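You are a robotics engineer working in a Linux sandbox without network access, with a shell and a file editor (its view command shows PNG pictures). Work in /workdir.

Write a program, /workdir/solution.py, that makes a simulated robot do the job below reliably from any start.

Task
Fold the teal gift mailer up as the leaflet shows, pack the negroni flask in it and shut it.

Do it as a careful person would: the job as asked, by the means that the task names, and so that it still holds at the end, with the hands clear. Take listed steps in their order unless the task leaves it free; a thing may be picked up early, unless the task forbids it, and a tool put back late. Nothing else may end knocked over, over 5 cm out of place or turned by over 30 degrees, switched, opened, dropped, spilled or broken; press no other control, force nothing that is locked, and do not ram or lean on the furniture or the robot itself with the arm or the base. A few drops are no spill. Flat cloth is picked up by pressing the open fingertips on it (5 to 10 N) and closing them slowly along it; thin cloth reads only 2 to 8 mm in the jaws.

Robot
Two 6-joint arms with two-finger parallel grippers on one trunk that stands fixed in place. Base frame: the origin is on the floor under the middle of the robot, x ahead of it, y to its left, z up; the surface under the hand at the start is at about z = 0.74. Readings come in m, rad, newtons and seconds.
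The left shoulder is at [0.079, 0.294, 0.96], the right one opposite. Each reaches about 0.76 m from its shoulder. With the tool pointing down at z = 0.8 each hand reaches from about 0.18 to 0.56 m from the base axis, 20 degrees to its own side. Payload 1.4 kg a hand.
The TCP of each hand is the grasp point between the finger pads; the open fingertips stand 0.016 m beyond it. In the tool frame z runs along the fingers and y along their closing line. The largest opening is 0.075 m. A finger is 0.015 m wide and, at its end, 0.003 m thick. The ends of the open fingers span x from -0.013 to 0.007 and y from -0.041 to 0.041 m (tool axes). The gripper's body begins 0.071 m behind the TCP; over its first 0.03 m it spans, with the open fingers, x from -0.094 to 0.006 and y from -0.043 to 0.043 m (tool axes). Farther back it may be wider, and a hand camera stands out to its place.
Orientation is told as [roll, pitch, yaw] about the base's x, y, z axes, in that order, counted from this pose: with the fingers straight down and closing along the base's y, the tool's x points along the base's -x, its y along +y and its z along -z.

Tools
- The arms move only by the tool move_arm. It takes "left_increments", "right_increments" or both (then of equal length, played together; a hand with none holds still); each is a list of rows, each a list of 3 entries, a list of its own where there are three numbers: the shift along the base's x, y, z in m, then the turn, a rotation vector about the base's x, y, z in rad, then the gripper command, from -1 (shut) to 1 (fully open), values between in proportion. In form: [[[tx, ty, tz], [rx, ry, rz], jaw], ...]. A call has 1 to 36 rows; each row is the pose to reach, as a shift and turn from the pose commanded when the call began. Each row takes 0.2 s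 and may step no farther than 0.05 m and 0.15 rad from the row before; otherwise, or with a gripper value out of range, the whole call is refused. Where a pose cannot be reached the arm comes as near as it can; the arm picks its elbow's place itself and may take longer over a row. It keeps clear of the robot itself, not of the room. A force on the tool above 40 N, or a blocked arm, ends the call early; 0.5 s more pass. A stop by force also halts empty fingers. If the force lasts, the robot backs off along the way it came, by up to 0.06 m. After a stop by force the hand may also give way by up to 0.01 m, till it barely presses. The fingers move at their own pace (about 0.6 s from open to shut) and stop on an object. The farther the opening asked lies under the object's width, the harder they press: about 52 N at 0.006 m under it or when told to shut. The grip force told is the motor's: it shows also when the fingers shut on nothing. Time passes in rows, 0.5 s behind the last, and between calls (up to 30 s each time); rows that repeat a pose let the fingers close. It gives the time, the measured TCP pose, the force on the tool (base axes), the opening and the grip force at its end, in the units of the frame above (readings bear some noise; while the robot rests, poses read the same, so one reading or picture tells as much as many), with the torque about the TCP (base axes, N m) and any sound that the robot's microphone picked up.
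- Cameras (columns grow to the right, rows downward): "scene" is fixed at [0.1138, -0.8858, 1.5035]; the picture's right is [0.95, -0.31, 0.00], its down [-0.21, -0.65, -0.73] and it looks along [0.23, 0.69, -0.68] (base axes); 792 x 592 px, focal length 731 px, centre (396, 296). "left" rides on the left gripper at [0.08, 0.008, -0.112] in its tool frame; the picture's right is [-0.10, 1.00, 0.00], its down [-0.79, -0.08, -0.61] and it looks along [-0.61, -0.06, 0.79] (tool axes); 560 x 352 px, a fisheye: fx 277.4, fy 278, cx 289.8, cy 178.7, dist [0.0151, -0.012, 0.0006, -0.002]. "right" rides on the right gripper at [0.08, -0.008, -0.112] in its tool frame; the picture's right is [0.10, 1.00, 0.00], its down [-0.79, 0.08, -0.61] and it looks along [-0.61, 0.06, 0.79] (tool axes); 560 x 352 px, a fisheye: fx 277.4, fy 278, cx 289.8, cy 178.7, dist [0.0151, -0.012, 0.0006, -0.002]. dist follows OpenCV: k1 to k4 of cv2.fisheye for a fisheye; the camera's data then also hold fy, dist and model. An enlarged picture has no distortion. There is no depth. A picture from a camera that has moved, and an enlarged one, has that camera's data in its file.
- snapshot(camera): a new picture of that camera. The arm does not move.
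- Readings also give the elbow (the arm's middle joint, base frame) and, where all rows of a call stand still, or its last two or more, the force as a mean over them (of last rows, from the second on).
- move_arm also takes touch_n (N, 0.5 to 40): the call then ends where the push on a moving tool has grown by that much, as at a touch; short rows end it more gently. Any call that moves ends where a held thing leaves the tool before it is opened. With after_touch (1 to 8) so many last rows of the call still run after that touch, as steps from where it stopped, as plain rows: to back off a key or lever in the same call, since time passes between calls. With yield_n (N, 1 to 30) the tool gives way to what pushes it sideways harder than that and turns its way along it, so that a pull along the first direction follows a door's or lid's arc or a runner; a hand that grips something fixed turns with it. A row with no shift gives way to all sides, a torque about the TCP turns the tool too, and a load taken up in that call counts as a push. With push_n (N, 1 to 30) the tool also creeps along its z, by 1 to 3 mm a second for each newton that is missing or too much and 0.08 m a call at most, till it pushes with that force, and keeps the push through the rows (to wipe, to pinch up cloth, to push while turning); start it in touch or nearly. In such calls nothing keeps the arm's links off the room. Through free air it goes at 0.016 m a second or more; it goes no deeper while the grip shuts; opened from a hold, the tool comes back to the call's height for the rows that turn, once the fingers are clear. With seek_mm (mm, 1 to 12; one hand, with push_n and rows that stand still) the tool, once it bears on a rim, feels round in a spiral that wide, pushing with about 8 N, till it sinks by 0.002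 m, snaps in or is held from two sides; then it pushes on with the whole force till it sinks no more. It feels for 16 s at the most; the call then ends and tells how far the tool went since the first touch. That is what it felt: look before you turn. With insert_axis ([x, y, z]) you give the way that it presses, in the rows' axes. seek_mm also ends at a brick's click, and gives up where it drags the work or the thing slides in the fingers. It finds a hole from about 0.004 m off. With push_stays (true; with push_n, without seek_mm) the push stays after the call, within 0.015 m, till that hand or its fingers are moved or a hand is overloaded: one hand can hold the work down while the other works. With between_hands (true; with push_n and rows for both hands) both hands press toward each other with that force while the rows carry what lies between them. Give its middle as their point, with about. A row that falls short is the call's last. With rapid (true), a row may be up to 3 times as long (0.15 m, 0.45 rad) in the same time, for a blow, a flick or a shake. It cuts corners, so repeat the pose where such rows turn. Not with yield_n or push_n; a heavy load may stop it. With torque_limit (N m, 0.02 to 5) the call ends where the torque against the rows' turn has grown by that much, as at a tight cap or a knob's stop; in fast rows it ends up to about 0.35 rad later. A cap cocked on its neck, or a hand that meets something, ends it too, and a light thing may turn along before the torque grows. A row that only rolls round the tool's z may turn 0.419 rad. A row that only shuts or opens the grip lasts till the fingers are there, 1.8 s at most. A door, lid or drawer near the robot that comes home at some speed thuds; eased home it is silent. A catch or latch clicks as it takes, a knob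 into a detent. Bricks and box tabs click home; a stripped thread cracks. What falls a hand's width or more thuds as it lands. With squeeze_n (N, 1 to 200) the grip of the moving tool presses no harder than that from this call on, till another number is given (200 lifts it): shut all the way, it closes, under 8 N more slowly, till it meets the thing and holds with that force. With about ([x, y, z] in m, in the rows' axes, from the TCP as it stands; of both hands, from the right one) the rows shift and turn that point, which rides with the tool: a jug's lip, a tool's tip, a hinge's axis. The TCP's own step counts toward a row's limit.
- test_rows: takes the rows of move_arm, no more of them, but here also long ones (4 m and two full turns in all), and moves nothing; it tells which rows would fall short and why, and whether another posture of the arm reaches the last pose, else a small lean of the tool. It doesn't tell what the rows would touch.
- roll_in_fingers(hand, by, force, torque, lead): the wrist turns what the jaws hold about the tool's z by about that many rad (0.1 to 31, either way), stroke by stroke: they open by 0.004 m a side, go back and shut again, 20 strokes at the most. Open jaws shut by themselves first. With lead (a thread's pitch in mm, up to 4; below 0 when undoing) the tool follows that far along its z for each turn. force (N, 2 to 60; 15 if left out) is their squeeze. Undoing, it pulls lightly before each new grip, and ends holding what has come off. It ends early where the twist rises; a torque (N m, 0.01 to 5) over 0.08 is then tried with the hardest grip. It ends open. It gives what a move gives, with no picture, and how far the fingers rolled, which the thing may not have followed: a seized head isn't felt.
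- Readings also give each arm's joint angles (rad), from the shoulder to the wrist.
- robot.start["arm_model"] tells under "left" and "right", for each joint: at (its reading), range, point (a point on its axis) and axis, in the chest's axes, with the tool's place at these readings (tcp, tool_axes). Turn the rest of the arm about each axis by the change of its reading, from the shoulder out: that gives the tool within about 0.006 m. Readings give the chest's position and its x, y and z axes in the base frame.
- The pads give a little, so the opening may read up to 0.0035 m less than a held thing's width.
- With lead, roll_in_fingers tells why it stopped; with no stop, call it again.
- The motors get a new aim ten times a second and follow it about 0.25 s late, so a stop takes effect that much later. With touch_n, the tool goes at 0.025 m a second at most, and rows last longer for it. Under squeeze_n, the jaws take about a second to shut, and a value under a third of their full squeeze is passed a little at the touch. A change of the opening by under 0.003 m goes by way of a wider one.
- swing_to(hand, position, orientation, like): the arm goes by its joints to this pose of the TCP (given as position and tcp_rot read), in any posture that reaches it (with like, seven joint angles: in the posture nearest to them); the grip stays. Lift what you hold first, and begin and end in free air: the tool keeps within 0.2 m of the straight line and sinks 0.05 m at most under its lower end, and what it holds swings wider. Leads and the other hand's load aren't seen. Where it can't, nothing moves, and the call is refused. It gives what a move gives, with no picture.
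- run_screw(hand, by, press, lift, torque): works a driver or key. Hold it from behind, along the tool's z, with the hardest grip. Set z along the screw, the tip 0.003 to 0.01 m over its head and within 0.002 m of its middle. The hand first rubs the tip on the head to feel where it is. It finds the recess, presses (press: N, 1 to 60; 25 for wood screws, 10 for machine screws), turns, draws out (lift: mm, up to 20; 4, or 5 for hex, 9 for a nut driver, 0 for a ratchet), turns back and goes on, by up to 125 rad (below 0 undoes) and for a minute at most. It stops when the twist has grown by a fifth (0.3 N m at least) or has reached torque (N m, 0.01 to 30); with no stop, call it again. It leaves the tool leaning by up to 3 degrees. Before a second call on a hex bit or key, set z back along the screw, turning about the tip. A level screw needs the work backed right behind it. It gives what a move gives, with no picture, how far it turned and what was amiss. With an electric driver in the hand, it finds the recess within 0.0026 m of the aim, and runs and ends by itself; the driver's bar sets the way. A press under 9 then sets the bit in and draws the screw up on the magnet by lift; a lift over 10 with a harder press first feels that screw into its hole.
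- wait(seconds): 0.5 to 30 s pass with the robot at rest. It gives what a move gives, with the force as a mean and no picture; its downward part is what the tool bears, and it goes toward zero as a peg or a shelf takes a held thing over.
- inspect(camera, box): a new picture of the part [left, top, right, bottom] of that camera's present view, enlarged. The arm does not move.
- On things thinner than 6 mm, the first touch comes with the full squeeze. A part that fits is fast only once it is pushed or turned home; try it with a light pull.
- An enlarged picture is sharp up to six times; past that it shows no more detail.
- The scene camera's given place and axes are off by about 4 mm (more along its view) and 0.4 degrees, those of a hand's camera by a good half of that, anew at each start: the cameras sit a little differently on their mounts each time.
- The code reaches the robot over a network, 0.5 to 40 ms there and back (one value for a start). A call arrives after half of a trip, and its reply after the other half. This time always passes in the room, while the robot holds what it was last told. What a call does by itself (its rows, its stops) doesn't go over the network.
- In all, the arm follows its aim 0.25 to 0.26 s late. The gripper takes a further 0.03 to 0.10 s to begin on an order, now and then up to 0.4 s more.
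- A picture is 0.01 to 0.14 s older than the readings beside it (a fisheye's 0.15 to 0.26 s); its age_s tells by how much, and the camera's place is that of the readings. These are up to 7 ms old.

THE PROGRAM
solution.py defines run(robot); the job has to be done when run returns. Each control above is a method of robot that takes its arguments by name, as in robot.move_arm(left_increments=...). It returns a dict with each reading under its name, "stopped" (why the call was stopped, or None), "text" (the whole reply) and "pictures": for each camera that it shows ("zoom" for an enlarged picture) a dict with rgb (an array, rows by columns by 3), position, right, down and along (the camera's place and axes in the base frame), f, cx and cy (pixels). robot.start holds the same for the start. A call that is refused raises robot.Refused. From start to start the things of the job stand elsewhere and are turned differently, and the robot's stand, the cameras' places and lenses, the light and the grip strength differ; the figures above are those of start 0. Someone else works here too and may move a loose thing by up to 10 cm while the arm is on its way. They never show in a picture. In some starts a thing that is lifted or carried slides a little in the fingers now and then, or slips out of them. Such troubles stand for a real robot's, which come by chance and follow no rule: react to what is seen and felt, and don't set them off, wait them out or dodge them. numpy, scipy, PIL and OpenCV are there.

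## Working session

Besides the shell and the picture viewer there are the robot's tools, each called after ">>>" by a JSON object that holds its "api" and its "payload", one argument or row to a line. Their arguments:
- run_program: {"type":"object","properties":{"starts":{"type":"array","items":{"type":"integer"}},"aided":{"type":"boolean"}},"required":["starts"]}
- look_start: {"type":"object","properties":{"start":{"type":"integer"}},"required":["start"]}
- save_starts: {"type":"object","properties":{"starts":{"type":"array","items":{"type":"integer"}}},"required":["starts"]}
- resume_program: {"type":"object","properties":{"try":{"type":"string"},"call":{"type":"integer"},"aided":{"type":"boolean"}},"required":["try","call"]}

Start 0 reads:
time: 0.0
left_position: [0.348, 0.1909, 0.9733]
left_tcp_rot: [0.002, -0.008, -0.007]
left_wrist_force: [-0.7, 0.4, 0.1]
left_torque: [0.0, -0.03, 0.02]
left_opening: 0.075
left_finger_force: 0.1
left_joint angles: [0.321, 0.29, 0.0, 1.518, 1.326, 1.576, 0.314]
left_elbow: [0.1501, 0.2701, 1.2131]
right_position: [0.2634, -0.0721, 1.0155]
right_tcp_rot: [0.009, 0.0, 0.01]
right_wrist_force: [-0.2, -0.1, 0.3]
right_torque: [0.04, -0.02, 0.01]
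right_opening: 0.075
right_finger_force: 0.1
right_joint angles: [0.742, 0.253, 0.0, 1.398, 1.484, 1.564, 0.731]
right_elbow: [0.1229, -0.242, 1.216]
chest position: [0.0, 0.0, 0.9599]
chest axes: [[1.0, 0.0, 0.0], [0.0, 1.0, 0.0], [0.0, 0.0, 1.0]]
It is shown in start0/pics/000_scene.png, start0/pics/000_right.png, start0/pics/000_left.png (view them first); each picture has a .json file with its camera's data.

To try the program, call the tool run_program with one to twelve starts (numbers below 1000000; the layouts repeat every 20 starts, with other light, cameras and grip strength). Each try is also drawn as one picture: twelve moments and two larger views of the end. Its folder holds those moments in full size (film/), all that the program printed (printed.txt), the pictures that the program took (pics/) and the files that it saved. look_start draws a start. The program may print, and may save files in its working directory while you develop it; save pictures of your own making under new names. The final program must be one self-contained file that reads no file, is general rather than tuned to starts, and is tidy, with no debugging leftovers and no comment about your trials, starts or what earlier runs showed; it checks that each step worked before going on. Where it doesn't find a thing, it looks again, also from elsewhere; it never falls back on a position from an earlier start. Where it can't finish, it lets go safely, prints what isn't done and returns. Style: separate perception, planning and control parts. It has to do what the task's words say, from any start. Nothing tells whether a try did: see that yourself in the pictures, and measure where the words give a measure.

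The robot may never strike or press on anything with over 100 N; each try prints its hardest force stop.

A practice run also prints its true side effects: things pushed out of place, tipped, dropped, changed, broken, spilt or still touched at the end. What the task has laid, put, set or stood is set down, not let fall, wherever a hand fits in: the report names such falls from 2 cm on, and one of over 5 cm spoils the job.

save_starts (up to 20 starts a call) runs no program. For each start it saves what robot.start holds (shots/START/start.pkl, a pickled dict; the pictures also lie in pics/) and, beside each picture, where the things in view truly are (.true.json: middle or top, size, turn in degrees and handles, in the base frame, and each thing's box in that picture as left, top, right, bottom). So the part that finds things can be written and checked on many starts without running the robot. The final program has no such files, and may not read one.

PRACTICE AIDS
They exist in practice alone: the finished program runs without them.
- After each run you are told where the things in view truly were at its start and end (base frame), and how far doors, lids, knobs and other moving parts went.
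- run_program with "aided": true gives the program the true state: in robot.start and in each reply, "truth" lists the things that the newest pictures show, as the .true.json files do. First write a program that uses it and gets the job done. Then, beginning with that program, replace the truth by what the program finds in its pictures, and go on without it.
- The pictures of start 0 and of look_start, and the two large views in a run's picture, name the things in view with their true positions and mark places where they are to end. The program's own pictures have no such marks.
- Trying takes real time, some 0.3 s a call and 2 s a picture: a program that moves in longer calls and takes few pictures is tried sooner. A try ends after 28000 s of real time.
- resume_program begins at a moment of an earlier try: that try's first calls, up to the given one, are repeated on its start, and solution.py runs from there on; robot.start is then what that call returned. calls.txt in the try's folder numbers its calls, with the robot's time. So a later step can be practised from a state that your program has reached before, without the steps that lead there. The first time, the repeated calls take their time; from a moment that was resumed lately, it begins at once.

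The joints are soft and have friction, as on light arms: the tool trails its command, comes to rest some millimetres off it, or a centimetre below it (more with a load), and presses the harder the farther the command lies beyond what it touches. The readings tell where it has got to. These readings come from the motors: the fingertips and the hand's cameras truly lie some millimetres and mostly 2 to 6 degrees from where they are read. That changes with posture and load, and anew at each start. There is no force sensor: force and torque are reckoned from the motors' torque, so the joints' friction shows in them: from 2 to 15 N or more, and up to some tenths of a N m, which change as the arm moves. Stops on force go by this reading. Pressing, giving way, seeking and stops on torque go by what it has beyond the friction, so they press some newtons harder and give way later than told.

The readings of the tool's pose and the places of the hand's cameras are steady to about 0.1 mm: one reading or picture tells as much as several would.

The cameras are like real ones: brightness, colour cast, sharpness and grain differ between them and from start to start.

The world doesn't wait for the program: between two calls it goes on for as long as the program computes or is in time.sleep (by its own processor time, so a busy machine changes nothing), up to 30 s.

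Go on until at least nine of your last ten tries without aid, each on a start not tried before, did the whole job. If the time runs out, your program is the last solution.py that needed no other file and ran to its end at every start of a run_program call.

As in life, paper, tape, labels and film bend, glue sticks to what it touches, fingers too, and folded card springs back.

```bash
cd /workdir && ls -laR . | head -50 && cat start0/pics/*.json; nproc; free -g; python3 -c "import cv2, scipy, numpy; print(cv2.__version__, scipy.__version__, numpy.__version__)"; pip list 2>/dev/null
```

```text
.:
total 16
drwxr-xr-x  4 agent agent 4096 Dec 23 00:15 .
drwxr-xr-x 22 root  root  4096 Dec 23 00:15 ..
drwxr-xr-x  2 agent agent 4096 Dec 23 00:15 pics
drwxr-xr-x  3 agent agent 4096 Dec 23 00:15 start0

./pics:
total 8
drwxr-xr-x 2 agent agent 4096 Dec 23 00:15 .
drwxr-xr-x 4 agent agent 4096 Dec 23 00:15 ..

./start0:
total 12
drwxr-xr-x 3 agent agent 4096 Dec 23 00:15 .
drwxr-xr-x 4 agent agent 4096 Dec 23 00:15 ..
drwxr-xr-x 2 agent agent 4096 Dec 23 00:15 pics

./start0/pics:
total 1300
drwxr-xr-x 2 agent agent   4096 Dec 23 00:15 .
drwxr-xr-x 3 agent agent   4096 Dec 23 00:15 ..
-rw-r--r-- 1 agent agent    272 Jan  1  1970 000_left.json
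-rw-r--r-- 1 agent agent 322535 Jan  1  1970 000_left.png
-rw-r--r-- 1 agent agent    271 Jan  1  1970 000_right.json
-rw-r--r-- 1 agent agent 332977 Jan  1  1970 000_right.png
-rw-r--r-- 1 agent agent    199 Jan  1  1970 000_scene.json
-rw-r--r-- 1 agent agent 648293 Jan  1  1970 000_scene.png
{"position": [0.2683, 0.1989, 1.0852], "right": [0.105, 0.9945, 0.0029], "down": [0.7807, -0.0843, 0.6192], "along": [0.616, -0.0627, -0.7852], "f": 277.4, "cx": 289.8, "cy": 178.7, "fy": 278.0, "dist": [0.0151, -0.012, 0.0006, -0.002], "model": "fisheye", "age_s": 0.201}{"position": [0.1839, -0.0821, 1.1279], "right": [-0.108, 0.9941, 0.0086], "down": [0.7861, 0.0801, 0.613], "along": [0.6087, 0.073, -0.7901], "f": 277.4, "cx": 289.8, "cy": 178.7, "fy": 278.0, "dist": [0.0151, -0.012, 0.0006, -0.002], "model": "fisheye", "age_s": 0.234}{"position": [0.1138, -0.8858, 1.5035], "right": [0.9498, -0.3129, 0.0], "down": [-0.2142, -0.6502, -0.7289], "along": [0.2281, 0.6923, -0.6846], "f": 731.0, "cx": 396.0, "cy": 296.0, "age_s": 0.028}2
               total        used        free      shared  buff/cache   available
Mem:               3           0           3           0           0           3
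Swap:              0           0           0
4.12.0 1.16.1 2.3.5
```

View /workdir/start0/pics/000_scene.png

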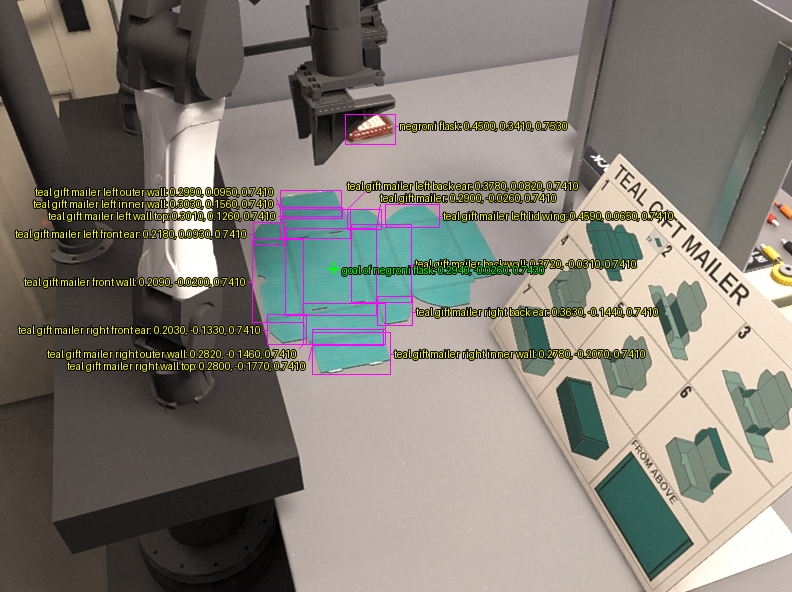

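View /workdir/start0/pics/000_right.png

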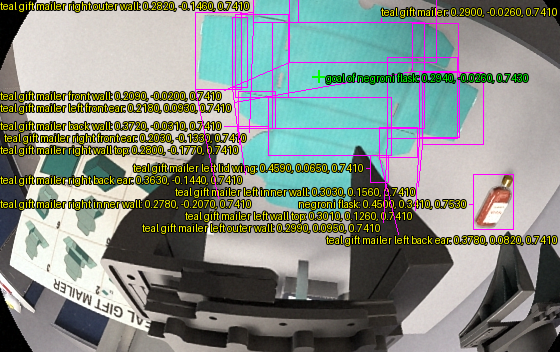

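View /workdir/start0/pics/000_left.png

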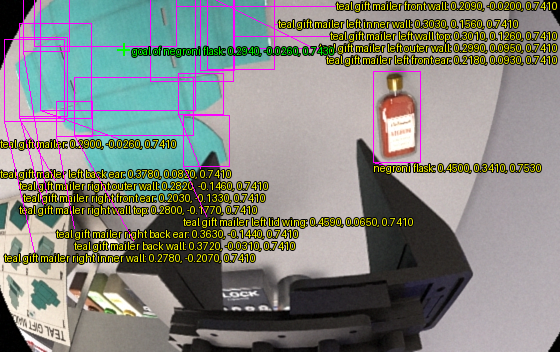

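>>> {"api": "save_starts", "payload": {
  "starts": [0,1,2,3,4,5,6,7,8,9,10,11,12,13,14,15,16,17,18,19]
}}

```text
shots/0: start.pkl, pics/000_scene.true.json, pics/000_right.true.json, pics/000_left.true.json
shots/1: start.pkl, pics/000_scene.true.json, pics/000_right.true.json, pics/000_left.true.json
shots/2: start.pkl, pics/000_scene.true.json, pics/000_right.true.json, pics/000_left.true.json
shots/3: start.pkl, pics/000_scene.true.json, pics/000_right.true.json, pics/000_left.true.json
shots/4: start.pkl, pics/000_scene.true.json, pics/000_right.true.json, pics/000_left.true.json
shots/5: start.pkl, pics/000_scene.true.json, pics/000_right.true.json, pics/000_left.true.json
shots/6: start.pkl, pics/000_scene.true.json, pics/000_right.true.json, pics/000_left.true.json
shots/7: start.pkl, pics/000_scene.true.json, pics/000_right.true.json, pics/000_left.true.json
shots/8: start.pkl, pics/000_scene.true.json, pics/000_right.true.json, pics/000_left.true.json
shots/9: start.pkl, pics/000_scene.true.json, pics/000_right.true.json, pics/000_left.true.json
shots/10: start.pkl, pics/000_scene.true.json, pics/000_right.true.json, pics/000_left.true.json
shots/11: start.pkl, pics/000_scene.true.json, pics/000_right.true.json, pics/000_left.true.json
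shots/12: start.pkl, pics/000_scene.true.json, pics/000_right.true.json, pics/000_left.true.json
shots/13: start.pkl, pics/000_scene.true.json, pics/000_right.true.json, pics/000_left.true.json
shots/14: start.pkl, pics/000_scene.true.json, pics/000_right.true.json, pics/000_left.true.json
shots/15: start.pkl, pics/000_scene.true.json, pics/000_right.true.json, pics/000_left.true.json
shots/16: start.pkl, pics/000_scene.true.json, pics/000_right.true.json, pics/000_left.true.json
shots/17: start.pkl, pics/000_scene.true.json, pics/000_right.true.json, pics/000_left.true.json
shots/18: start.pkl, pics/000_scene.true.json, pics/000_right.true.json, pics/000_left.true.json
shots/19: start.pkl, pics/000_scene.true.json, pics/000_right.true.json, pics/000_left.true.json
```

```bash
cd /workdir && ls -R shots/0; cat shots/0/pics/000_scene.true.json; python3 -c "
import pickle
d=pickle.load(open('shots/0/start.pkl','rb'))
for k,v in d.items():
    if k!='pictures': print(k, v)
for k,v in d['pictures'].items(): print(k,{a:(b if a!='rgb' else b.shape) for a,b in v.items()})
"
```

```text
shots/0:
pics
start.pkl

shots/0/pics:
000_left.json
000_left.png
000_left.true.json
000_right.json
000_right.png
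000_right.true.json
000_scene.json
000_scene.png
000_scene.true.json
{"time_s": 0.0, "things": [{"name": "teal gift mailer", "centre": [0.29, -0.026, 0.741], "size": [0.186, 0.108, 0.003], "yaw": -94.0, "tilt": 0, "foot_top_z": [0.74, 0.743], "box": [285, 228, 376, 315]}, {"name": "negroni flask", "centre": [0.45, 0.341, 0.753], "size": [0.057, 0.125, 0.027], "yaw": 97.0, "tilt": 0, "foot_top_z": [0.74, 0.767], "box": [345, 114, 395, 144]}, {"name": "teal gift mailer inside", "top": [0.294, -0.026, 0.743], "size": [0.142, 0.081], "yaw": -94.0}, {"name": "teal gift mailer left inner wall", "centre": [0.303, 0.156, 0.741], "handles": [[0.304, 0.175, 0.741]], "moves": "turns", "axis": [1.0, -0.07, 0.0], "pivot": [0.301, 0.129, 0.741], "now": 0.0, "shut_open": [90.0, 0.0], "box": [280, 190, 341, 216]}, {"name": "teal gift mailer left wall top", "centre": [0.301, 0.126, 0.741], "moves": "turns", "axis": [1.0, -0.07, 0.0], "pivot": [0.301, 0.122, 0.741], "now": 0.0, "shut_open": [90.0, 0.0], "box": [282, 207, 342, 218]}, {"name": "teal gift mailer left outer wall", "centre": [0.299, 0.095, 0.741], "moves": "turns", "axis": [1.0, -0.07, 0.0], "pivot": [0.297, 0.067, 0.741], "now": -0.0, "shut_open": [90.0, 0.0], "box": [280, 209, 350, 238]}, {"name": "teal gift mailer left back ear", "centre": [0.378, 0.082, 0.741], "handles": [[0.376, 0.101, 0.741]], "moves": "turns", "axis": [1.0, -0.07, 0.0], "pivot": [0.379, 0.058, 0.741], "now": 0.0, "shut_open": [90.0, 0.0], "box": [347, 209, 381, 229]}, {"name": "teal gift mailer right outer wall", "centre": [0.282, -0.146, 0.741], "moves": "turns", "axis": [-1.0, 0.07, 0.0], "pivot": [0.284, -0.119, 0.741], "now": -0.0, "shut_open": [90.0, 0.0], "box": [303, 303, 385, 344]}, {"name": "teal gift mailer right front ear", "centre": [0.203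, -0.133, 0.741], "handles": [[0.205, -0.152, 0.741]], "moves": "turns", "axis": [-1.0, 0.07, 0.0], "pivot": [0.202, -0.11, 0.741], "now": -0.0, "shut_open": [90.0, 0.0], "box": [267, 314, 306, 344]}, {"name": "teal gift mailer front wall", "centre": [0.209, -0.02, 0.741], "moves": "turns", "axis": [0.07, 1.0, 0.0], "pivot": [0.237, -0.022, 0.741], "now": 0.0, "shut_open": [90.0, 0.0], "box": [252, 239, 303, 322]}, {"name": "teal gift mailer left front ear", "centre": [0.218, 0.093, 0.741], "handles": [[0.223, 0.111, 0.741]], "moves": "turns", "axis": [1.0, -0.07, 0.0], "pivot": [0.215, 0.07, 0.741], "now": -0.0, "shut_open": [90.0, 0.0], "box": [253, 222, 284, 244]}, {"name": "teal gift mailer right wall top", "centre": [0.28, -0.177, 0.741], "moves": "turns", "axis": [-1.0, 0.07, 0.0], "pivot": [0.28, -0.174, 0.741], "now": 0.0, "shut_open": [90.0, 0.0], "box": [312, 329, 383, 345]}, {"name": "teal gift mailer left lid wing", "centre": [0.459, 0.065, 0.741], "handles": [[0.472, 0.082, 0.741]], "moves": "turns", "axis": [1.0, -0.07, 0.0], "pivot": [0.455, 0.045, 0.741], "now": 0.0, "shut_open": [90.0, 0.0], "box": [385, 204, 439, 227]}, {"name": "teal gift mailer right back ear", "centre": [0.363, -0.144, 0.741], "handles": [[0.357, -0.162, 0.741]], "moves": "turns", "axis": [-1.0, 0.07, 0.0], "pivot": [0.366, -0.121, 0.741], "now": 0.0, "shut_open": [90.0, 0.0], "box": [377, 296, 412, 325]}, {"name": "teal gift mailer back wall", "centre": [0.372, -0.031, 0.741], "moves": "turns", "axis": [-0.07, -1.0, 0.0], "pivot": [0.344, -0.029, 0.741], "now": -0.0, "shut_open": [90.0, 0.0], "box": [351, 224, 411, 302]}, {"name": "teal gift mailer right inner wall", "centre": [0.278, -0.207, 0.741], "handles": [[0.277, -0.227, 0.741]], "moves": "turns", "axis": [-1.0, 0.07, 0.0], "pivot":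 [0.28, -0.18, 0.741], "now": 0.0, "shut_open": [90.0, 0.0], "box": [312, 332, 390, 374]}]}stopped None
text time: 0.0
left_position: [0.348, 0.1909, 0.9733]
left_tcp_rot: [0.002, -0.008, -0.007]
left_wrist_force: [-0.7, 0.4, 0.1]
left_torque: [0.0, -0.03, 0.02]
left_opening: 0.075
left_finger_force: 0.1
left_joint angles: [0.321, 0.29, 0.0, 1.518, 1.326, 1.576, 0.314]
left_elbow: [0.1501, 0.2701, 1.2131]
right_position: [0.2634, -0.0721, 1.0155]
right_tcp_rot: [0.009, 0.0, 0.01]
right_wrist_force: [-0.2, -0.1, 0.3]
right_torque: [0.04, -0.02, 0.01]
right_opening: 0.075
right_finger_force: 0.1
right_joint angles: [0.742, 0.253, 0.0, 1.398, 1.484, 1.564, 0.731]
right_elbow: [0.1229, -0.242, 1.216]
chest position: [0.0, 0.0, 0.9599]
chest axes: [[1.0, 0.0, 0.0], [0.0, 1.0, 0.0], [0.0, 0.0, 1.0]]
time 0.0
left_position [0.348, 0.1909, 0.9733]
left_tcp_rot [0.002, -0.008, -0.007]
left_wrist_force [-0.7, 0.4, 0.1]
left_torque [0.0, -0.03, 0.02]
left_opening 0.075
left_finger_force 0.1
left_joint angles [0.321, 0.29, 0.0, 1.518, 1.326, 1.576, 0.314]
left_elbow [0.1501, 0.2701, 1.2131]
right_position [0.2634, -0.0721, 1.0155]
right_tcp_rot [0.009, 0.0, 0.01]
right_wrist_force [-0.2, -0.1, 0.3]
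right_torque [0.04, -0.02, 0.01]
right_opening 0.075
right_finger_force 0.1
right_joint angles [0.742, 0.253, 0.0, 1.398, 1.484, 1.564, 0.731]
right_elbow [0.1229, -0.242, 1.216]
chest position [0.0, 0.0, 0.9599]
chest axes [[1.0, 0.0, 0.0], [0.0, 1.0, 0.0], [0.0, 0.0, 1.0]]
arm_model {'left': {'at': [0.32079, 0.28903, 0.0, 1.51774, 1.3268, 1.57568, 0.31329], 'range': [[-2.58309, 3.01942], [-1.53589, 2.05949], [0.0, 0.0], [0.03491, 3.05433], [-1.53589, 1.53589], [0.03491, 3.10669], [-2.05949, 2.05949]], 'point': [[0.06, 0.3, -0.0409], [0.079, 0.2937, 0.0], [0.079, 0.2937, 0.0], [0.1504, 0.27, 0.2531], [0.3897, 0.1904, 0.2542], [0.4278, 0.1778, 0.1805], [0.3906, 0.1903, 0.1449]], 'axis': [[0.0, 0.0, -1.0], [0.3153, 0.949, 0.0], [0.0, 0.0, 0.0], [0.3153, 0.949, 0.0], [0.3153, 0.949, 0.0], [0.949, -0.3153, 0.0082], [-0.0094, -0.0021, 1.0]], 'slides': [False, False, False, False, False, False, False], 'tcp': [0.3479, 0.1909, 0.0134], 'tool_axes': [[-0.9999, 0.0075, -0.0094], [0.0075, 1.0, 0.0022], [0.0094, 0.0021, -1.0]]}, 'right': {'at': [0.74229, 0.25255, 0.0, 1.39871, 1.4844, 1.56434, 0.73182], 'range': [[-2.58309, 3.01942], [-1.53589, 2.05949], [0.0, 0.0], [0.03491, 3.05433], [-1.53589, 1.53589], [0.03491, 3.10669], [-2.05949, 2.05949]], 'point': [[0.06, -0.3, -0.0409], [0.0747, -0.2865, 0.0], [0.0747, -0.2865, 0.0], [0.1233, -0.2419, 0.2556], [0.3068, -0.0735, 0.2958], [0.3363, -0.0465, 0.222], [0.3072, -0.0729, 0.1865]], 'axis': [[0.0, 0.0, 1.0], [-0.676, 0.7369, 0.0], [0.0, 0.0, 0.0], [-0.676, 0.7369, 0.0], [-0.676, 0.7369, 0.0], [-0.7369, -0.676, -0.0061], [0.0002, 0.0089, -1.0]], 'slides': [False, False, False, False, False, False, False], 'tcp': [0.2632, -0.0722, 0.0555], 'tool_axes': [[-0.9999, -0.0105, -0.0003], [-0.0105, 0.9999, 0.0089], [0.0002, 0.0089, -1.0]]}}
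scene {'position': array([ 0.1138, -0.8858,  1.5035]), 'right': array([ 0.9498, -0.3129,  0.    ]), 'down': array([-0.2142, -0.6502, -0.7289]), 'along': array([ 0.2281,  0.6923, -0.6846]), 'f': 731.0, 'cx': 396.0, 'cy': 296.0, 'age_s': 0.028, 'rgb': (592, 792, 3)}
right {'position': array([ 0.1839, -0.0821,  1.1279]), 'right': array([-0.108 ,  0.9941,  0.0086]), 'down': array([0.7861, 0.0801, 0.613 ]), 'along': array([ 0.6087,  0.073 , -0.7901]), 'f': 277.4, 'cx': 289.8, 'cy': 178.7, 'fy': 278.0, 'dist': array([ 0.0151, -0.012 ,  0.0006, -0.002 ]), 'model': 'fisheye', 'age_s': 0.234, 'rgb': (352, 560, 3)}
left {'position': array([0.2683, 0.1989, 1.0852]), 'right': array([0.105 , 0.9945, 0.0029]), 'down': array([ 0.7807, -0.0843,  0.6192]), 'along': array([ 0.616 , -0.0627, -0.7852]), 'f': 277.4, 'cx': 289.8, 'cy': 178.7, 'fy': 278.0, 'dist': array([ 0.0151, -0.012 ,  0.0006, -0.002 ]), 'model': 'fisheye', 'age_s': 0.201, 'rgb': (352, 560, 3)}
```

View /workdir/shots/0/pics/000_scene.png

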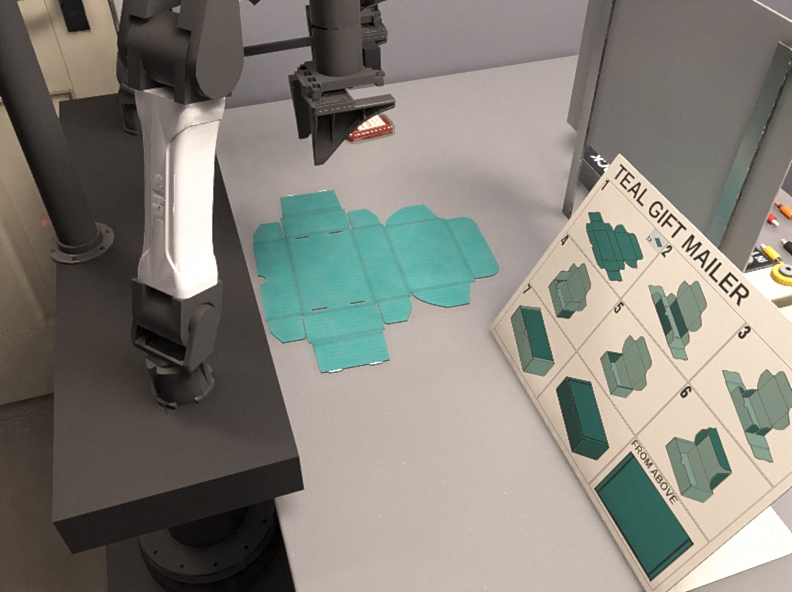

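```bash
cd /workdir && python3 -c "
import json,glob,pickle
for s in range(20):
    T={}
    for c in ['scene','left','right']:
        for t in json.load(open(f'shots/{s}/pics/000_{c}.true.json'))['things']: T[t['name']]=t
    d=pickle.load(open(f'shots/{s}/start.pkl','rb'))
    print(s,[ (n,t.get('centre',t.get('top')),t.get('size'),t.get('yaw')) for n,t in T.items() if 'size' in t and 'inside' not in n], d['pictures']['scene']['position'], d['chest position'],d['left_position'],d['right_position'])
print(T.keys())
"
python3 -c "
from PIL import Image
for k in range(2):
    W=Image.new('RGB',(528*3,395*4))
    for i in range(12 if k==0 else 8):
        W.paste(Image.open(f'/workdir/shots/{k*12+i}/pics/000_scene.png').resize((528,395)),((i%3)*528,(i//3)*395))
    W.save(f'/workdir/pics/all{k}.png')
"
```

```text
0 [('teal gift mailer', [0.29, -0.026, 0.741], [0.186, 0.108, 0.003], -94.0), ('negroni flask', [0.45, 0.341, 0.753], [0.057, 0.125, 0.027], 97.0)] [ 0.1138 -0.8858  1.5035] [0.0, 0.0, 0.9599] [0.348, 0.1909, 0.9733] [0.2634, -0.0721, 1.0155]
1 [('teal gift mailer', [0.278, -0.068, 0.741], [0.186, 0.108, 0.003], -120.0), ('negroni flask', [0.375, 0.255, 0.753], [0.057, 0.125, 0.027], -74.0)] [ 0.0156 -0.9127  1.428 ] [0.0002, -0.0001, 0.9599] [0.3126, 0.1179, 0.9531] [0.3601, -0.1624, 0.953]
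2 [('teal gift mailer', [0.309, -0.126, 0.741], [0.186, 0.108, 0.003], -106.0), ('negroni flask', [0.425, 0.216, 0.753], [0.057, 0.125, 0.027], -114.0)] [-0.0879 -0.8123  1.397 ] [-0.0001, 0.0001, 0.9599] [0.3194, 0.091, 0.9536] [0.3822, -0.2395, 0.9528]
3 [('teal gift mailer', [0.431, -0.011, 0.741], [0.186, 0.108, 0.003], -53.0), ('negroni flask', [0.429, 0.241, 0.753], [0.057, 0.125, 0.027], -36.0)] [ 0.0825 -0.9431  1.2986] [-0.0, 0.0, 0.96] [0.285, 0.178, 1.0021] [0.3282, -0.0721, 0.9529]
4 [('teal gift mailer', [0.343, -0.178, 0.741], [0.186, 0.108, 0.003], -65.0), ('negroni flask', [0.522, 0.067, 0.753], [0.057, 0.125, 0.027], 84.0)] [-0.0534 -1.187   1.7956] [0.0, 0.0001, 0.96] [0.2722, 0.0177, 0.9533] [0.2953, -0.2972, 0.9528]
5 [('teal gift mailer', [0.244, 0.042, 0.741], [0.186, 0.108, 0.003], -101.0), ('negroni flask', [0.391, 0.204, 0.753], [0.057, 0.125, 0.027], 153.0)] [ 0.074  -0.0628  1.8205] [-0.0, -0.0, 0.9601] [0.3351, 0.336, 0.9529] [0.2738, -0.0173, 0.9531]
6 [('teal gift mailer', [0.323, -0.154, 0.741], [0.186, 0.108, 0.003], -92.0), ('negroni flask', [0.421, 0.186, 0.753], [0.057, 0.125, 0.027], -140.0)] [ 0.0056 -0.8467  1.5432] [0.0, -0.0001, 0.9599] [0.2695, 0.0461, 0.9533] [0.3149, -0.2386, 1.0186]
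7 [('teal gift mailer', [0.293, 0.015, 0.741], [0.186, 0.108, 0.003], -43.0), ('negroni flask', [0.306, 0.305, 0.753], [0.057, 0.125, 0.027], -49.0)] [ 0.0515 -0.12    1.8548] [-0.0, -0.0, 0.9601] [0.2866, 0.2744, 0.9534] [0.2729, -0.015, 0.954]
8 [('teal gift mailer', [0.255, -0.125, 0.741], [0.186, 0.108, 0.003], -122.0), ('negroni flask', [0.279, 0.32, 0.753], [0.057, 0.125, 0.027], 46.0)] [-0.0933 -1.2873  1.5749] [-0.0001, 0.0, 0.9601] [0.2614, 0.0775, 1.0067] [0.2544, -0.1012, 1.0159]
9 [('teal gift mailer', [0.291, -0.1, 0.741], [0.186, 0.108, 0.003], -117.0), ('negroni flask', [0.364, 0.161, 0.753], [0.057, 0.125, 0.027], 110.0)] [-0.0621 -0.8832  1.5195] [-0.0001, -0.0001, 0.9598] [0.2662, 0.0695, 0.9821] [0.3833, -0.2274, 0.9529]
10 [('teal gift mailer', [0.29, -0.128, 0.741], [0.186, 0.108, 0.003], -106.0), ('negroni flask', [0.362, 0.191, 0.753], [0.057, 0.125, 0.027], -131.0)] [ 0.0102 -1.2772  1.6408] [0.0001, -0.0002, 0.96] [0.2705, 0.0487, 0.9528] [0.3156, -0.2385, 1.0]
11 [('teal gift mailer', [0.318, -0.037, 0.741], [0.186, 0.108, 0.003], -87.0), ('negroni flask', [0.543, 0.172, 0.753], [0.057, 0.125, 0.027], 168.0)] [ 0.1926 -0.9353  1.427 ] [-0.0001, 0.0, 0.96] [0.2526, 0.4699, 0.9773] [0.3251, -0.0845, 0.9531]
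12 [('teal gift mailer', [0.323, -0.146, 0.741], [0.186, 0.108, 0.003], -82.0), ('negroni flask', [0.437, 0.091, 0.753], [0.057, 0.125, 0.027], 61.0)] [ 0.1299 -0.878   1.5523] [0.0001, 0.0, 0.96] [0.2916, 0.408, 0.95] [0.2827, -0.1783, 0.9987]
13 [('teal gift mailer', [0.315, -0.103, 0.741], [0.186, 0.108, 0.003], -79.0), ('negroni flask', [0.448, 0.085, 0.753], [0.057, 0.125, 0.027], -72.0)] [-0.3521 -0.7572  1.7572] [0.0, 0.0, 0.9599] [0.3252, 0.0849, 0.9526] [0.358, -0.2605, 0.9527]
14 [('teal gift mailer', [0.266, -0.096, 0.741], [0.186, 0.108, 0.003], -104.0), ('negroni flask', [0.283, 0.202, 0.753], [0.057, 0.125, 0.027], 9.0)] [ 0.0288 -0.836   1.5542] [0.0001, 0.0001, 0.9602] [0.3271, 0.0753, 0.9529] [0.3513, -0.1802, 0.9532]
15 [('teal gift mailer', [0.304, -0.124, 0.741], [0.186, 0.108, 0.003], -80.0), ('negroni flask', [0.29, 0.257, 0.753], [0.057, 0.125, 0.027], 41.0)] [-0.1132 -0.8101  1.4358] [0.0001, 0.0, 0.9598] [0.2651, 0.0721, 0.9828] [0.3383, -0.2039, 0.9529]
16 [('teal gift mailer', [0.397, -0.118, 0.741], [0.186, 0.108, 0.003], -82.0), ('negroni flask', [0.596, 0.141, 0.753], [0.057, 0.125, 0.027], 75.0)] [-0.096  -1.1379  1.728 ] [0.0, -0.0003, 0.96] [0.2682, 0.0525, 0.9531] [0.303, -0.1404, 0.978]
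17 [('teal gift mailer', [0.351, -0.052, 0.741], [0.186, 0.108, 0.003], -58.0), ('negroni flask', [0.486, 0.235, 0.753], [0.057, 0.125, 0.027], -9.0)] [ 0.1433 -0.8117  1.5683] [-0.0001, -0.0001, 0.9602] [0.3108, 0.1212, 0.9942] [0.2648, -0.0717, 0.9792]
18 [('teal gift mailer', [0.426, -0.072, 0.741], [0.186, 0.108, 0.003], -131.0), ('negroni flask', [0.61, 0.149, 0.753], [0.057, 0.125, 0.027], -22.0)] [-0.4089 -0.3997  1.5791] [-0.0001, 0.0001, 0.9602] [0.2657, 0.4511, 0.9855] [0.3522, -0.1791, 0.9528]
19 [('teal gift mailer', [0.297, -0.099, 0.741], [0.186, 0.108, 0.003], -123.0), ('negroni flask', [0.605, 0.027, 0.753], [0.057, 0.125, 0.027], 45.0)] [-0.8792 -0.6006  1.6369] [0.0001, -0.0, 0.96] [0.284, 0.4206, 0.9827] [0.3403, -0.2004, 0.9537]
dict_keys(['teal gift mailer', 'negroni flask', 'teal gift mailer inside', 'teal gift mailer right back ear', 'teal gift mailer back wall', 'teal gift mailer right lid wing', 'teal gift mailer lid', 'teal gift mailer right outer wall', 'teal gift mailer right wall top', 'teal gift mailer right inner wall', 'teal gift mailer tuck flap', 'teal gift mailer left back ear', 'teal gift mailer left lid wing', 'teal gift mailer right front ear', 'teal gift mailer front wall', 'door lever'])
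```

View /workdir/pics/all0.png

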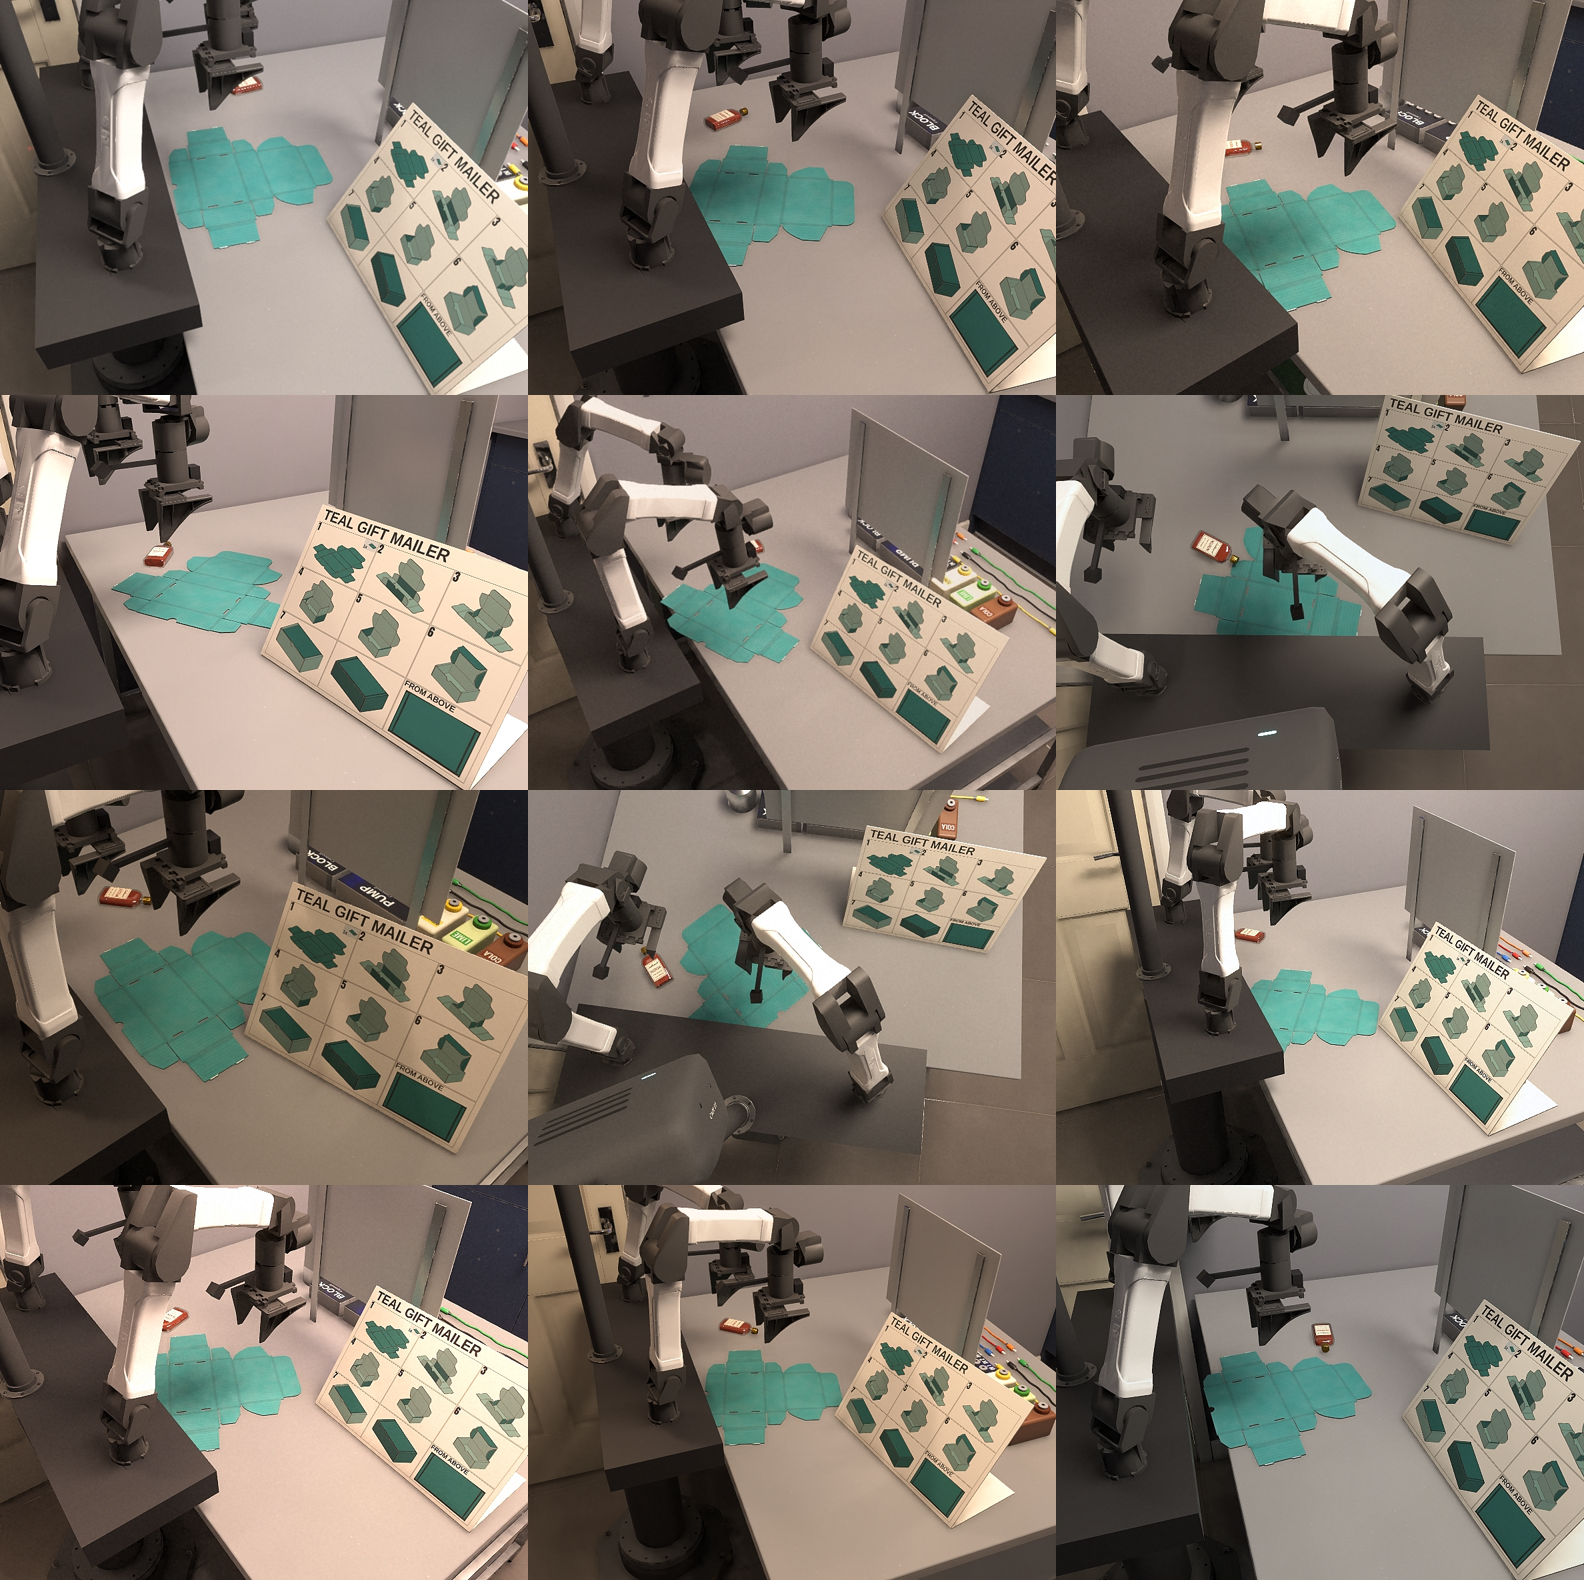

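View /workdir/pics/all1.png

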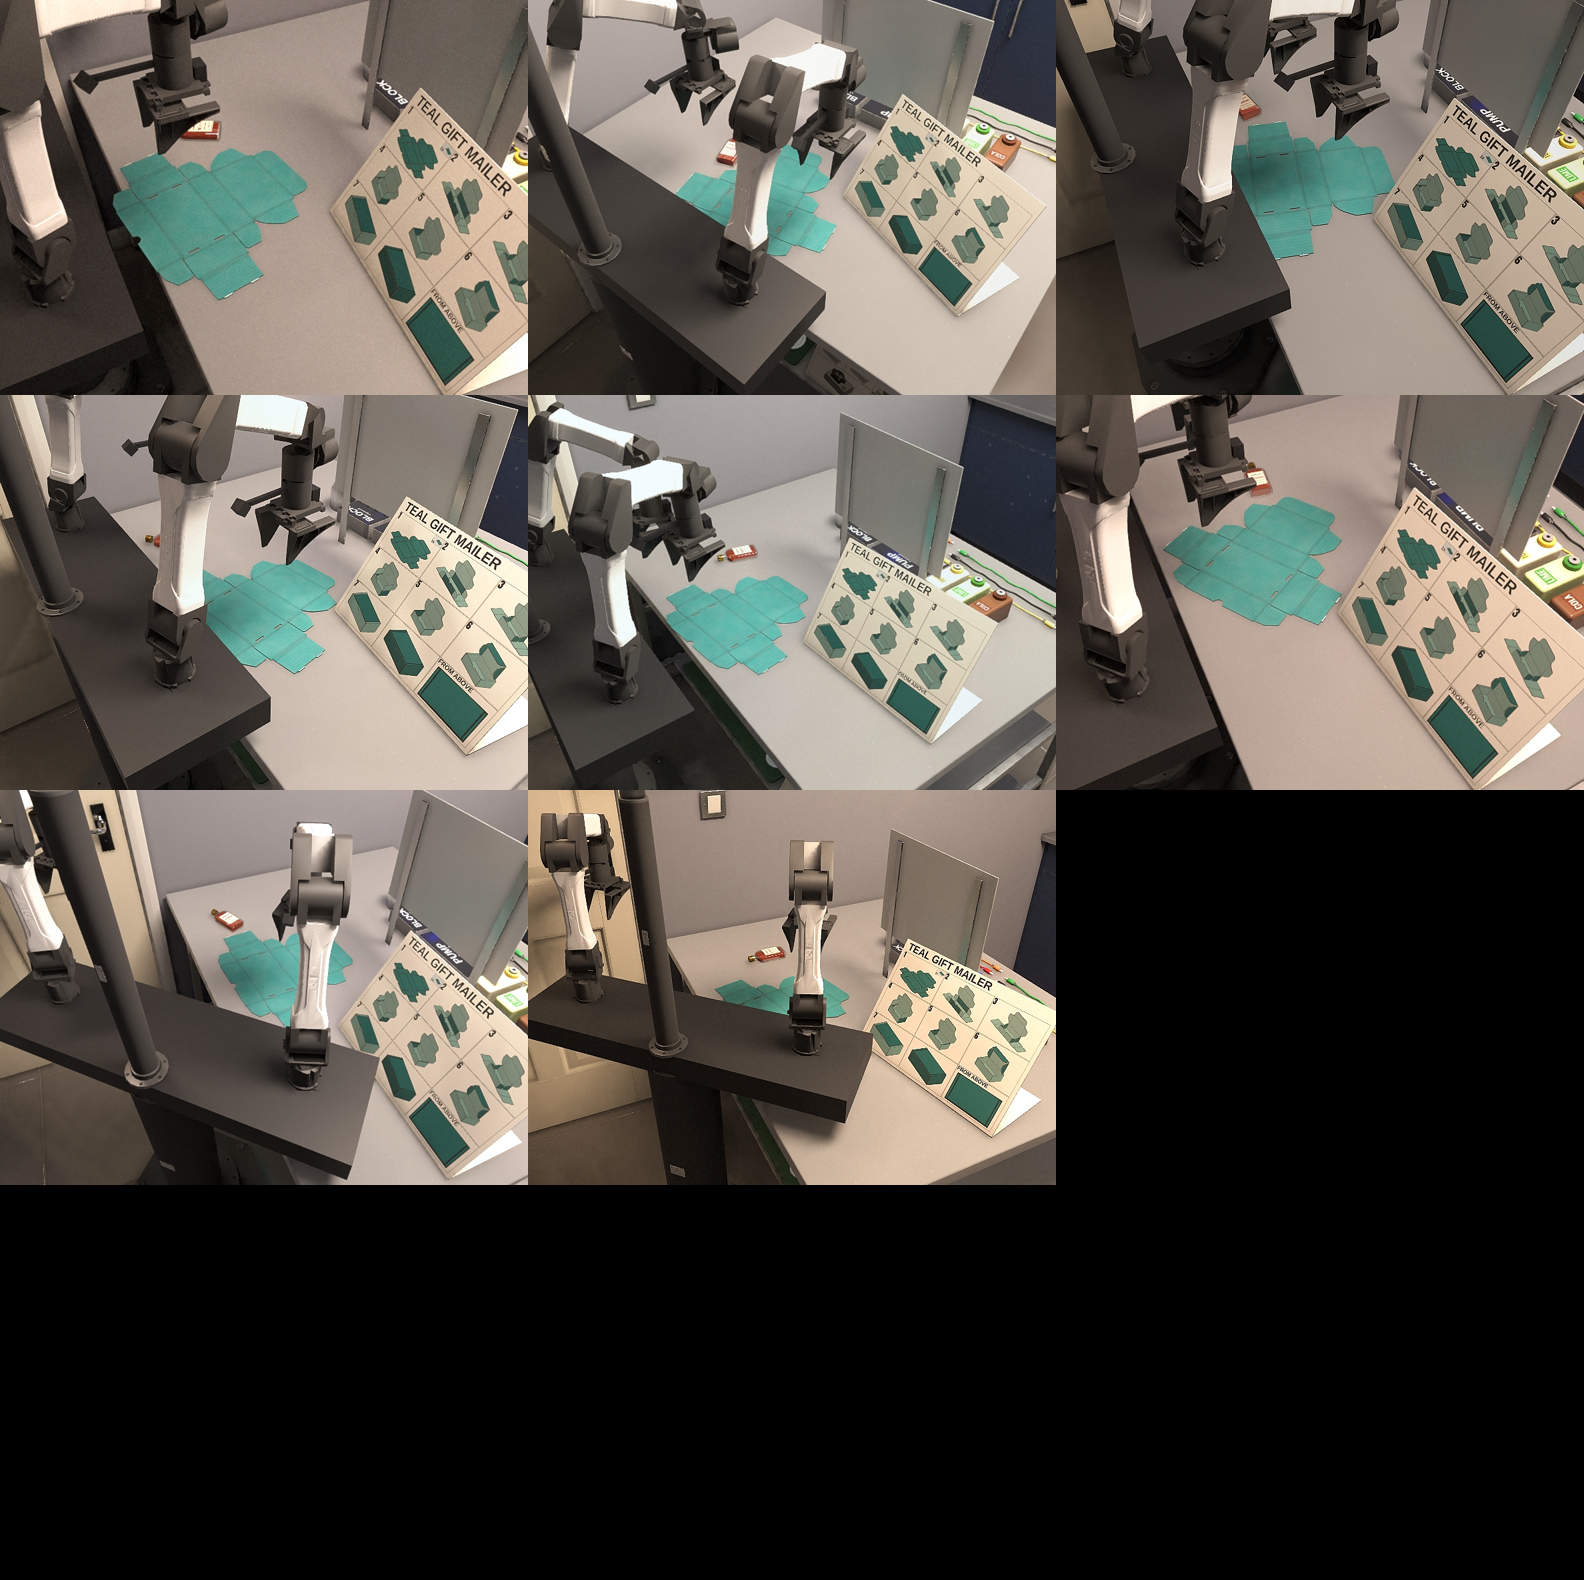

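```bash
cd /workdir && cat > solution.py <<'E'
import numpy as np, json
from PIL import Image
def run(robot):
    print(json.dumps(robot.start.get('truth')))
    for i,b in enumerate([[560,190,680,290],[620,260,740,370],[690,330,792,470],[520,240,620,340],[580,315,680,415],[645,410,755,520],[490,290,620,470],[580,440,720,590],[240,180,380,290],[240,270,400,390],[360,190,510,320],[270,40,410,180]]):
        r=robot.inspect(camera='scene',box=b)
        p=r['pictures']['zoom']
        print({k:(v if k!='rgb' else v.shape) for k,v in p.items()})
        print([t['name'] for t in r.get('truth',[])] if isinstance(r.get('truth'),list) else r.get('truth'))
    print(r.keys()); print(r['text'])
    print([a for a in dir(robot) if not a.startswith('_')])
E
```

```text
(no output)
```

>>> {"api": "run_program", "payload": {
  "starts": [0],
  "aided": true
}}

```text
start 0: the program ran to its end; ended at 0 s after 12 calls; force stops 0; side effects: none; picture: runs/002_start0/film.png
truly, at the start (base frame, m): teal gift mailer middle [0.29, -0.026, 0.741], turned -94.0 degrees; negroni flask middle [0.45, 0.341, 0.753], turned 97.0 degrees; teal gift mailer inside top [0.294, -0.026, 0.743], turned -94.0 degrees; teal gift mailer left inner wall middle [0.303, 0.156, 0.741], turned to 0.0 degrees (shut 90.0, open 0.0); teal gift mailer left wall top middle [0.301, 0.126, 0.741], turned to 0.0 degrees (shut 90.0, open 0.0); teal gift mailer left outer wall middle [0.299, 0.095, 0.741], turned to -0.0 degrees (shut 90.0, open 0.0); teal gift mailer left back ear middle [0.378, 0.082, 0.741], turned to 0.0 degrees (shut 90.0, open 0.0); teal gift mailer right outer wall middle [0.282, -0.146, 0.741], turned to -0.0 degrees (shut 90.0, open 0.0); teal gift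 mailer right front ear middle [0.203, -0.133, 0.741], turned to -0.0 degrees (shut 90.0, open 0.0); teal gift mailer front wall middle [0.209, -0.02, 0.741], turned to 0.0 degrees (shut 90.0, open 0.0); teal gift mailer left front ear middle [0.218, 0.093, 0.741], turned to -0.0 degrees (shut 90.0, open 0.0); teal gift mailer right wall top middle [0.28, -0.177, 0.741], turned to 0.0 degrees (shut 90.0, open 0.0); teal gift mailer left lid wing middle [0.459, 0.065, 0.741], turned to 0.0 degrees (shut 90.0, open 0.0); teal gift mailer right back ear middle [0.363, -0.144, 0.741], turned to 0.0 degrees (shut 90.0, open 0.0); teal gift mailer back wall middle [0.372, -0.031, 0.741], turned to -0.0 degrees (shut 90.0, open 0.0); teal gift mailer right inner wall middle [0.278, -0.207, 0.741], turned to 0.0 degrees (shut 90.0, open 0.0)
truly, at the end (base frame, m): teal gift mailer middle [0.29, -0.026, 0.741], turned -94.0 degrees; negroni flask middle [0.45, 0.341, 0.753], turned 97.0 degrees; teal gift mailer inside top [0.294, -0.026, 0.743], turned -94.0 degrees; teal gift mailer left inner wall middle [0.303, 0.156, 0.741], turned to 0.0 degrees (shut 90.0, open 0.0); teal gift mailer left wall top middle [0.301, 0.126, 0.741], turned to 0.0 degrees (shut 90.0, open 0.0); teal gift mailer left outer wall middle [0.299, 0.095, 0.741], turned to -0.0 degrees (shut 90.0, open 0.0); teal gift mailer left back ear middle [0.378, 0.082, 0.741], turned to 0.0 degrees (shut 90.0, open 0.0); teal gift mailer right outer wall middle [0.282, -0.146, 0.741], turned to -0.0 degrees (shut 90.0, open 0.0); teal gift mailer right front ear middle [0.203, -0.133, 0.741], turned to -0.0 degrees (shut 90.0, open 0.0); teal gift mailer front wall middle [0.209, -0.02, 0.741], turned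 to 0.0 degrees (shut 90.0, open 0.0); teal gift mailer left front ear middle [0.218, 0.093, 0.741], turned to -0.0 degrees (shut 90.0, open 0.0); teal gift mailer right wall top middle [0.28, -0.177, 0.741], turned to 0.0 degrees (shut 90.0, open 0.0); teal gift mailer left lid wing middle [0.459, 0.065, 0.741], turned to 0.0 degrees (shut 90.0, open 0.0); teal gift mailer right back ear middle [0.363, -0.144, 0.741], turned to 0.0 degrees (shut 90.0, open 0.0); teal gift mailer back wall middle [0.372, -0.031, 0.741], turned to -0.0 degrees (shut 90.0, open 0.0); teal gift mailer right inner wall middle [0.278, -0.207, 0.741], turned to 0.0 degrees (shut 90.0, open 0.0)
truly, parts that move: teal gift mailer left inner wall turns from 90 (shut) to 0 (open) degrees: 0 at the start, 0 to 0 on the way, 0 at the end; teal gift mailer left wall top turns from 90 (shut) to 0 (open) degrees: 0 at the start, 0 to 0 on the way, 0 at the end; teal gift mailer left outer wall turns from 90 (shut) to 0 (open) degrees: -0 at the start, -0 to -0 on the way, -0 at the end; teal gift mailer left back ear turns from 90 (shut) to 0 (open) degrees: 0 at the start, 0 to 0 on the way, 0 at the end; teal gift mailer right outer wall turns from 90 (shut) to 0 (open) degrees: -0 at the start, -0 to -0 on the way, -0 at the end; teal gift mailer right front ear turns from 90 (shut) to 0 (open) degrees: -0 at the start, -0 to -0 on the way, -0 at the end; teal gift mailer front wall turns from 90 (shut) to 0 (open) degrees: 0 at the start, 0 to 0 on the way, 0 at the end; teal gift mailer left front ear turns from 90 (shut) to 0 (open) degrees: -0 at the start, -0 to -0 on the way, -0 at the end
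all']
{'position': array([ 0.1138, -0.8858,  1.5035]), 'right': array([ 0.9498, -0.3129,  0.    ]), 'down': array([-0.2142, -0.6502, -0.7289]), 'along': array([ 0.2281,  0.6923, -0.6846]), 'f': 3606.1, 'cx': 770.9, 'cy': 128.3, 'age_s': 0.025, 'rgb': (592, 792, 3)}
['teal gift mailer', 'negroni flask', 'teal gift mailer inside', 'teal gift mailer left inner wall', 'teal gift mailer left wall top', 'teal gift mailer left outer wall', 'teal gift mailer left back ear', 'teal gift mailer right outer wall', 'teal gift mailer right front ear', 'teal gift mailer front wall', 'teal gift mailer left front ear', 'teal gift mailer right wall top', 'teal gift mailer left lid wing', 'teal gift mailer right back ear', 'teal gift mailer back wall', 'teal gift mailer right inner wall']
{'position': array([ 0.1138, -0.8858,  1.5035]), 'right': array([ 0.9498, -0.3129,  0.    ]), 'down': array([-0.2142, -0.6502, -0.7289]), 'along': array([ 0.2281,  0.6923, -0.6846]), 'f': 3328.7, 'cx': 218.4, 'cy': 482.7, 'age_s': 0.045, 'rgb': (592, 792, 3)}
['teal gift mailer', 'negroni flask', 'teal gift mailer inside', 'teal gift mailer left inner wall', 'teal gift mailer left wall top', 'teal gift mailer left outer wall', 'teal gift mailer left back ear', 'teal gift mailer right outer wall', 'teal gift mailer right front ear', 'teal gift mailer front wall', 'teal gift mailer left front ear', 'teal gift mailer right wall top', 'teal gift mailer left lid wing', 'teal gift mailer right back ear', 'teal gift mailer back wall', 'teal gift mailer right inner wall']
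{'position': array([ 0.1138, -0.8858,  1.5035]), 'right': array([ 0.9498, -0.3129,  0.    ]), 'down': array([-0.2142, -0.6502, -0.7289]), 'along': array([ 0.2281,  0.6923, -0.6846]), 'f': 3091.0, 'cx': 632.8, 'cy': 1082.5, 'age_s': 0.032, 'rgb': (592, 792, 3)}
['teal gift mailer', 'negroni flask', 'teal gift mailer inside', 'teal gift mailer left inner wall', 'teal gift mailer left wall top', 'teal gift mailer left outer wall', 'teal gift mailer left back ear', 'teal gift mailer right outer wall', 'teal gift mailer right front ear', 'teal gift mailer front wall', 'teal gift mailer left front ear', 'teal gift mailer right wall top', 'teal gift mailer left lid wing', 'teal gift mailer right back ear', 'teal gift mailer back wall', 'teal gift mailer right inner wall']
dict_keys(['stopped', 'text', '4.23 times; it has an f, cx and cy of its own', 'truth', 'pictures'])
4.23 times; it has an f, cx and cy of its own
['Refused', 'start']
```

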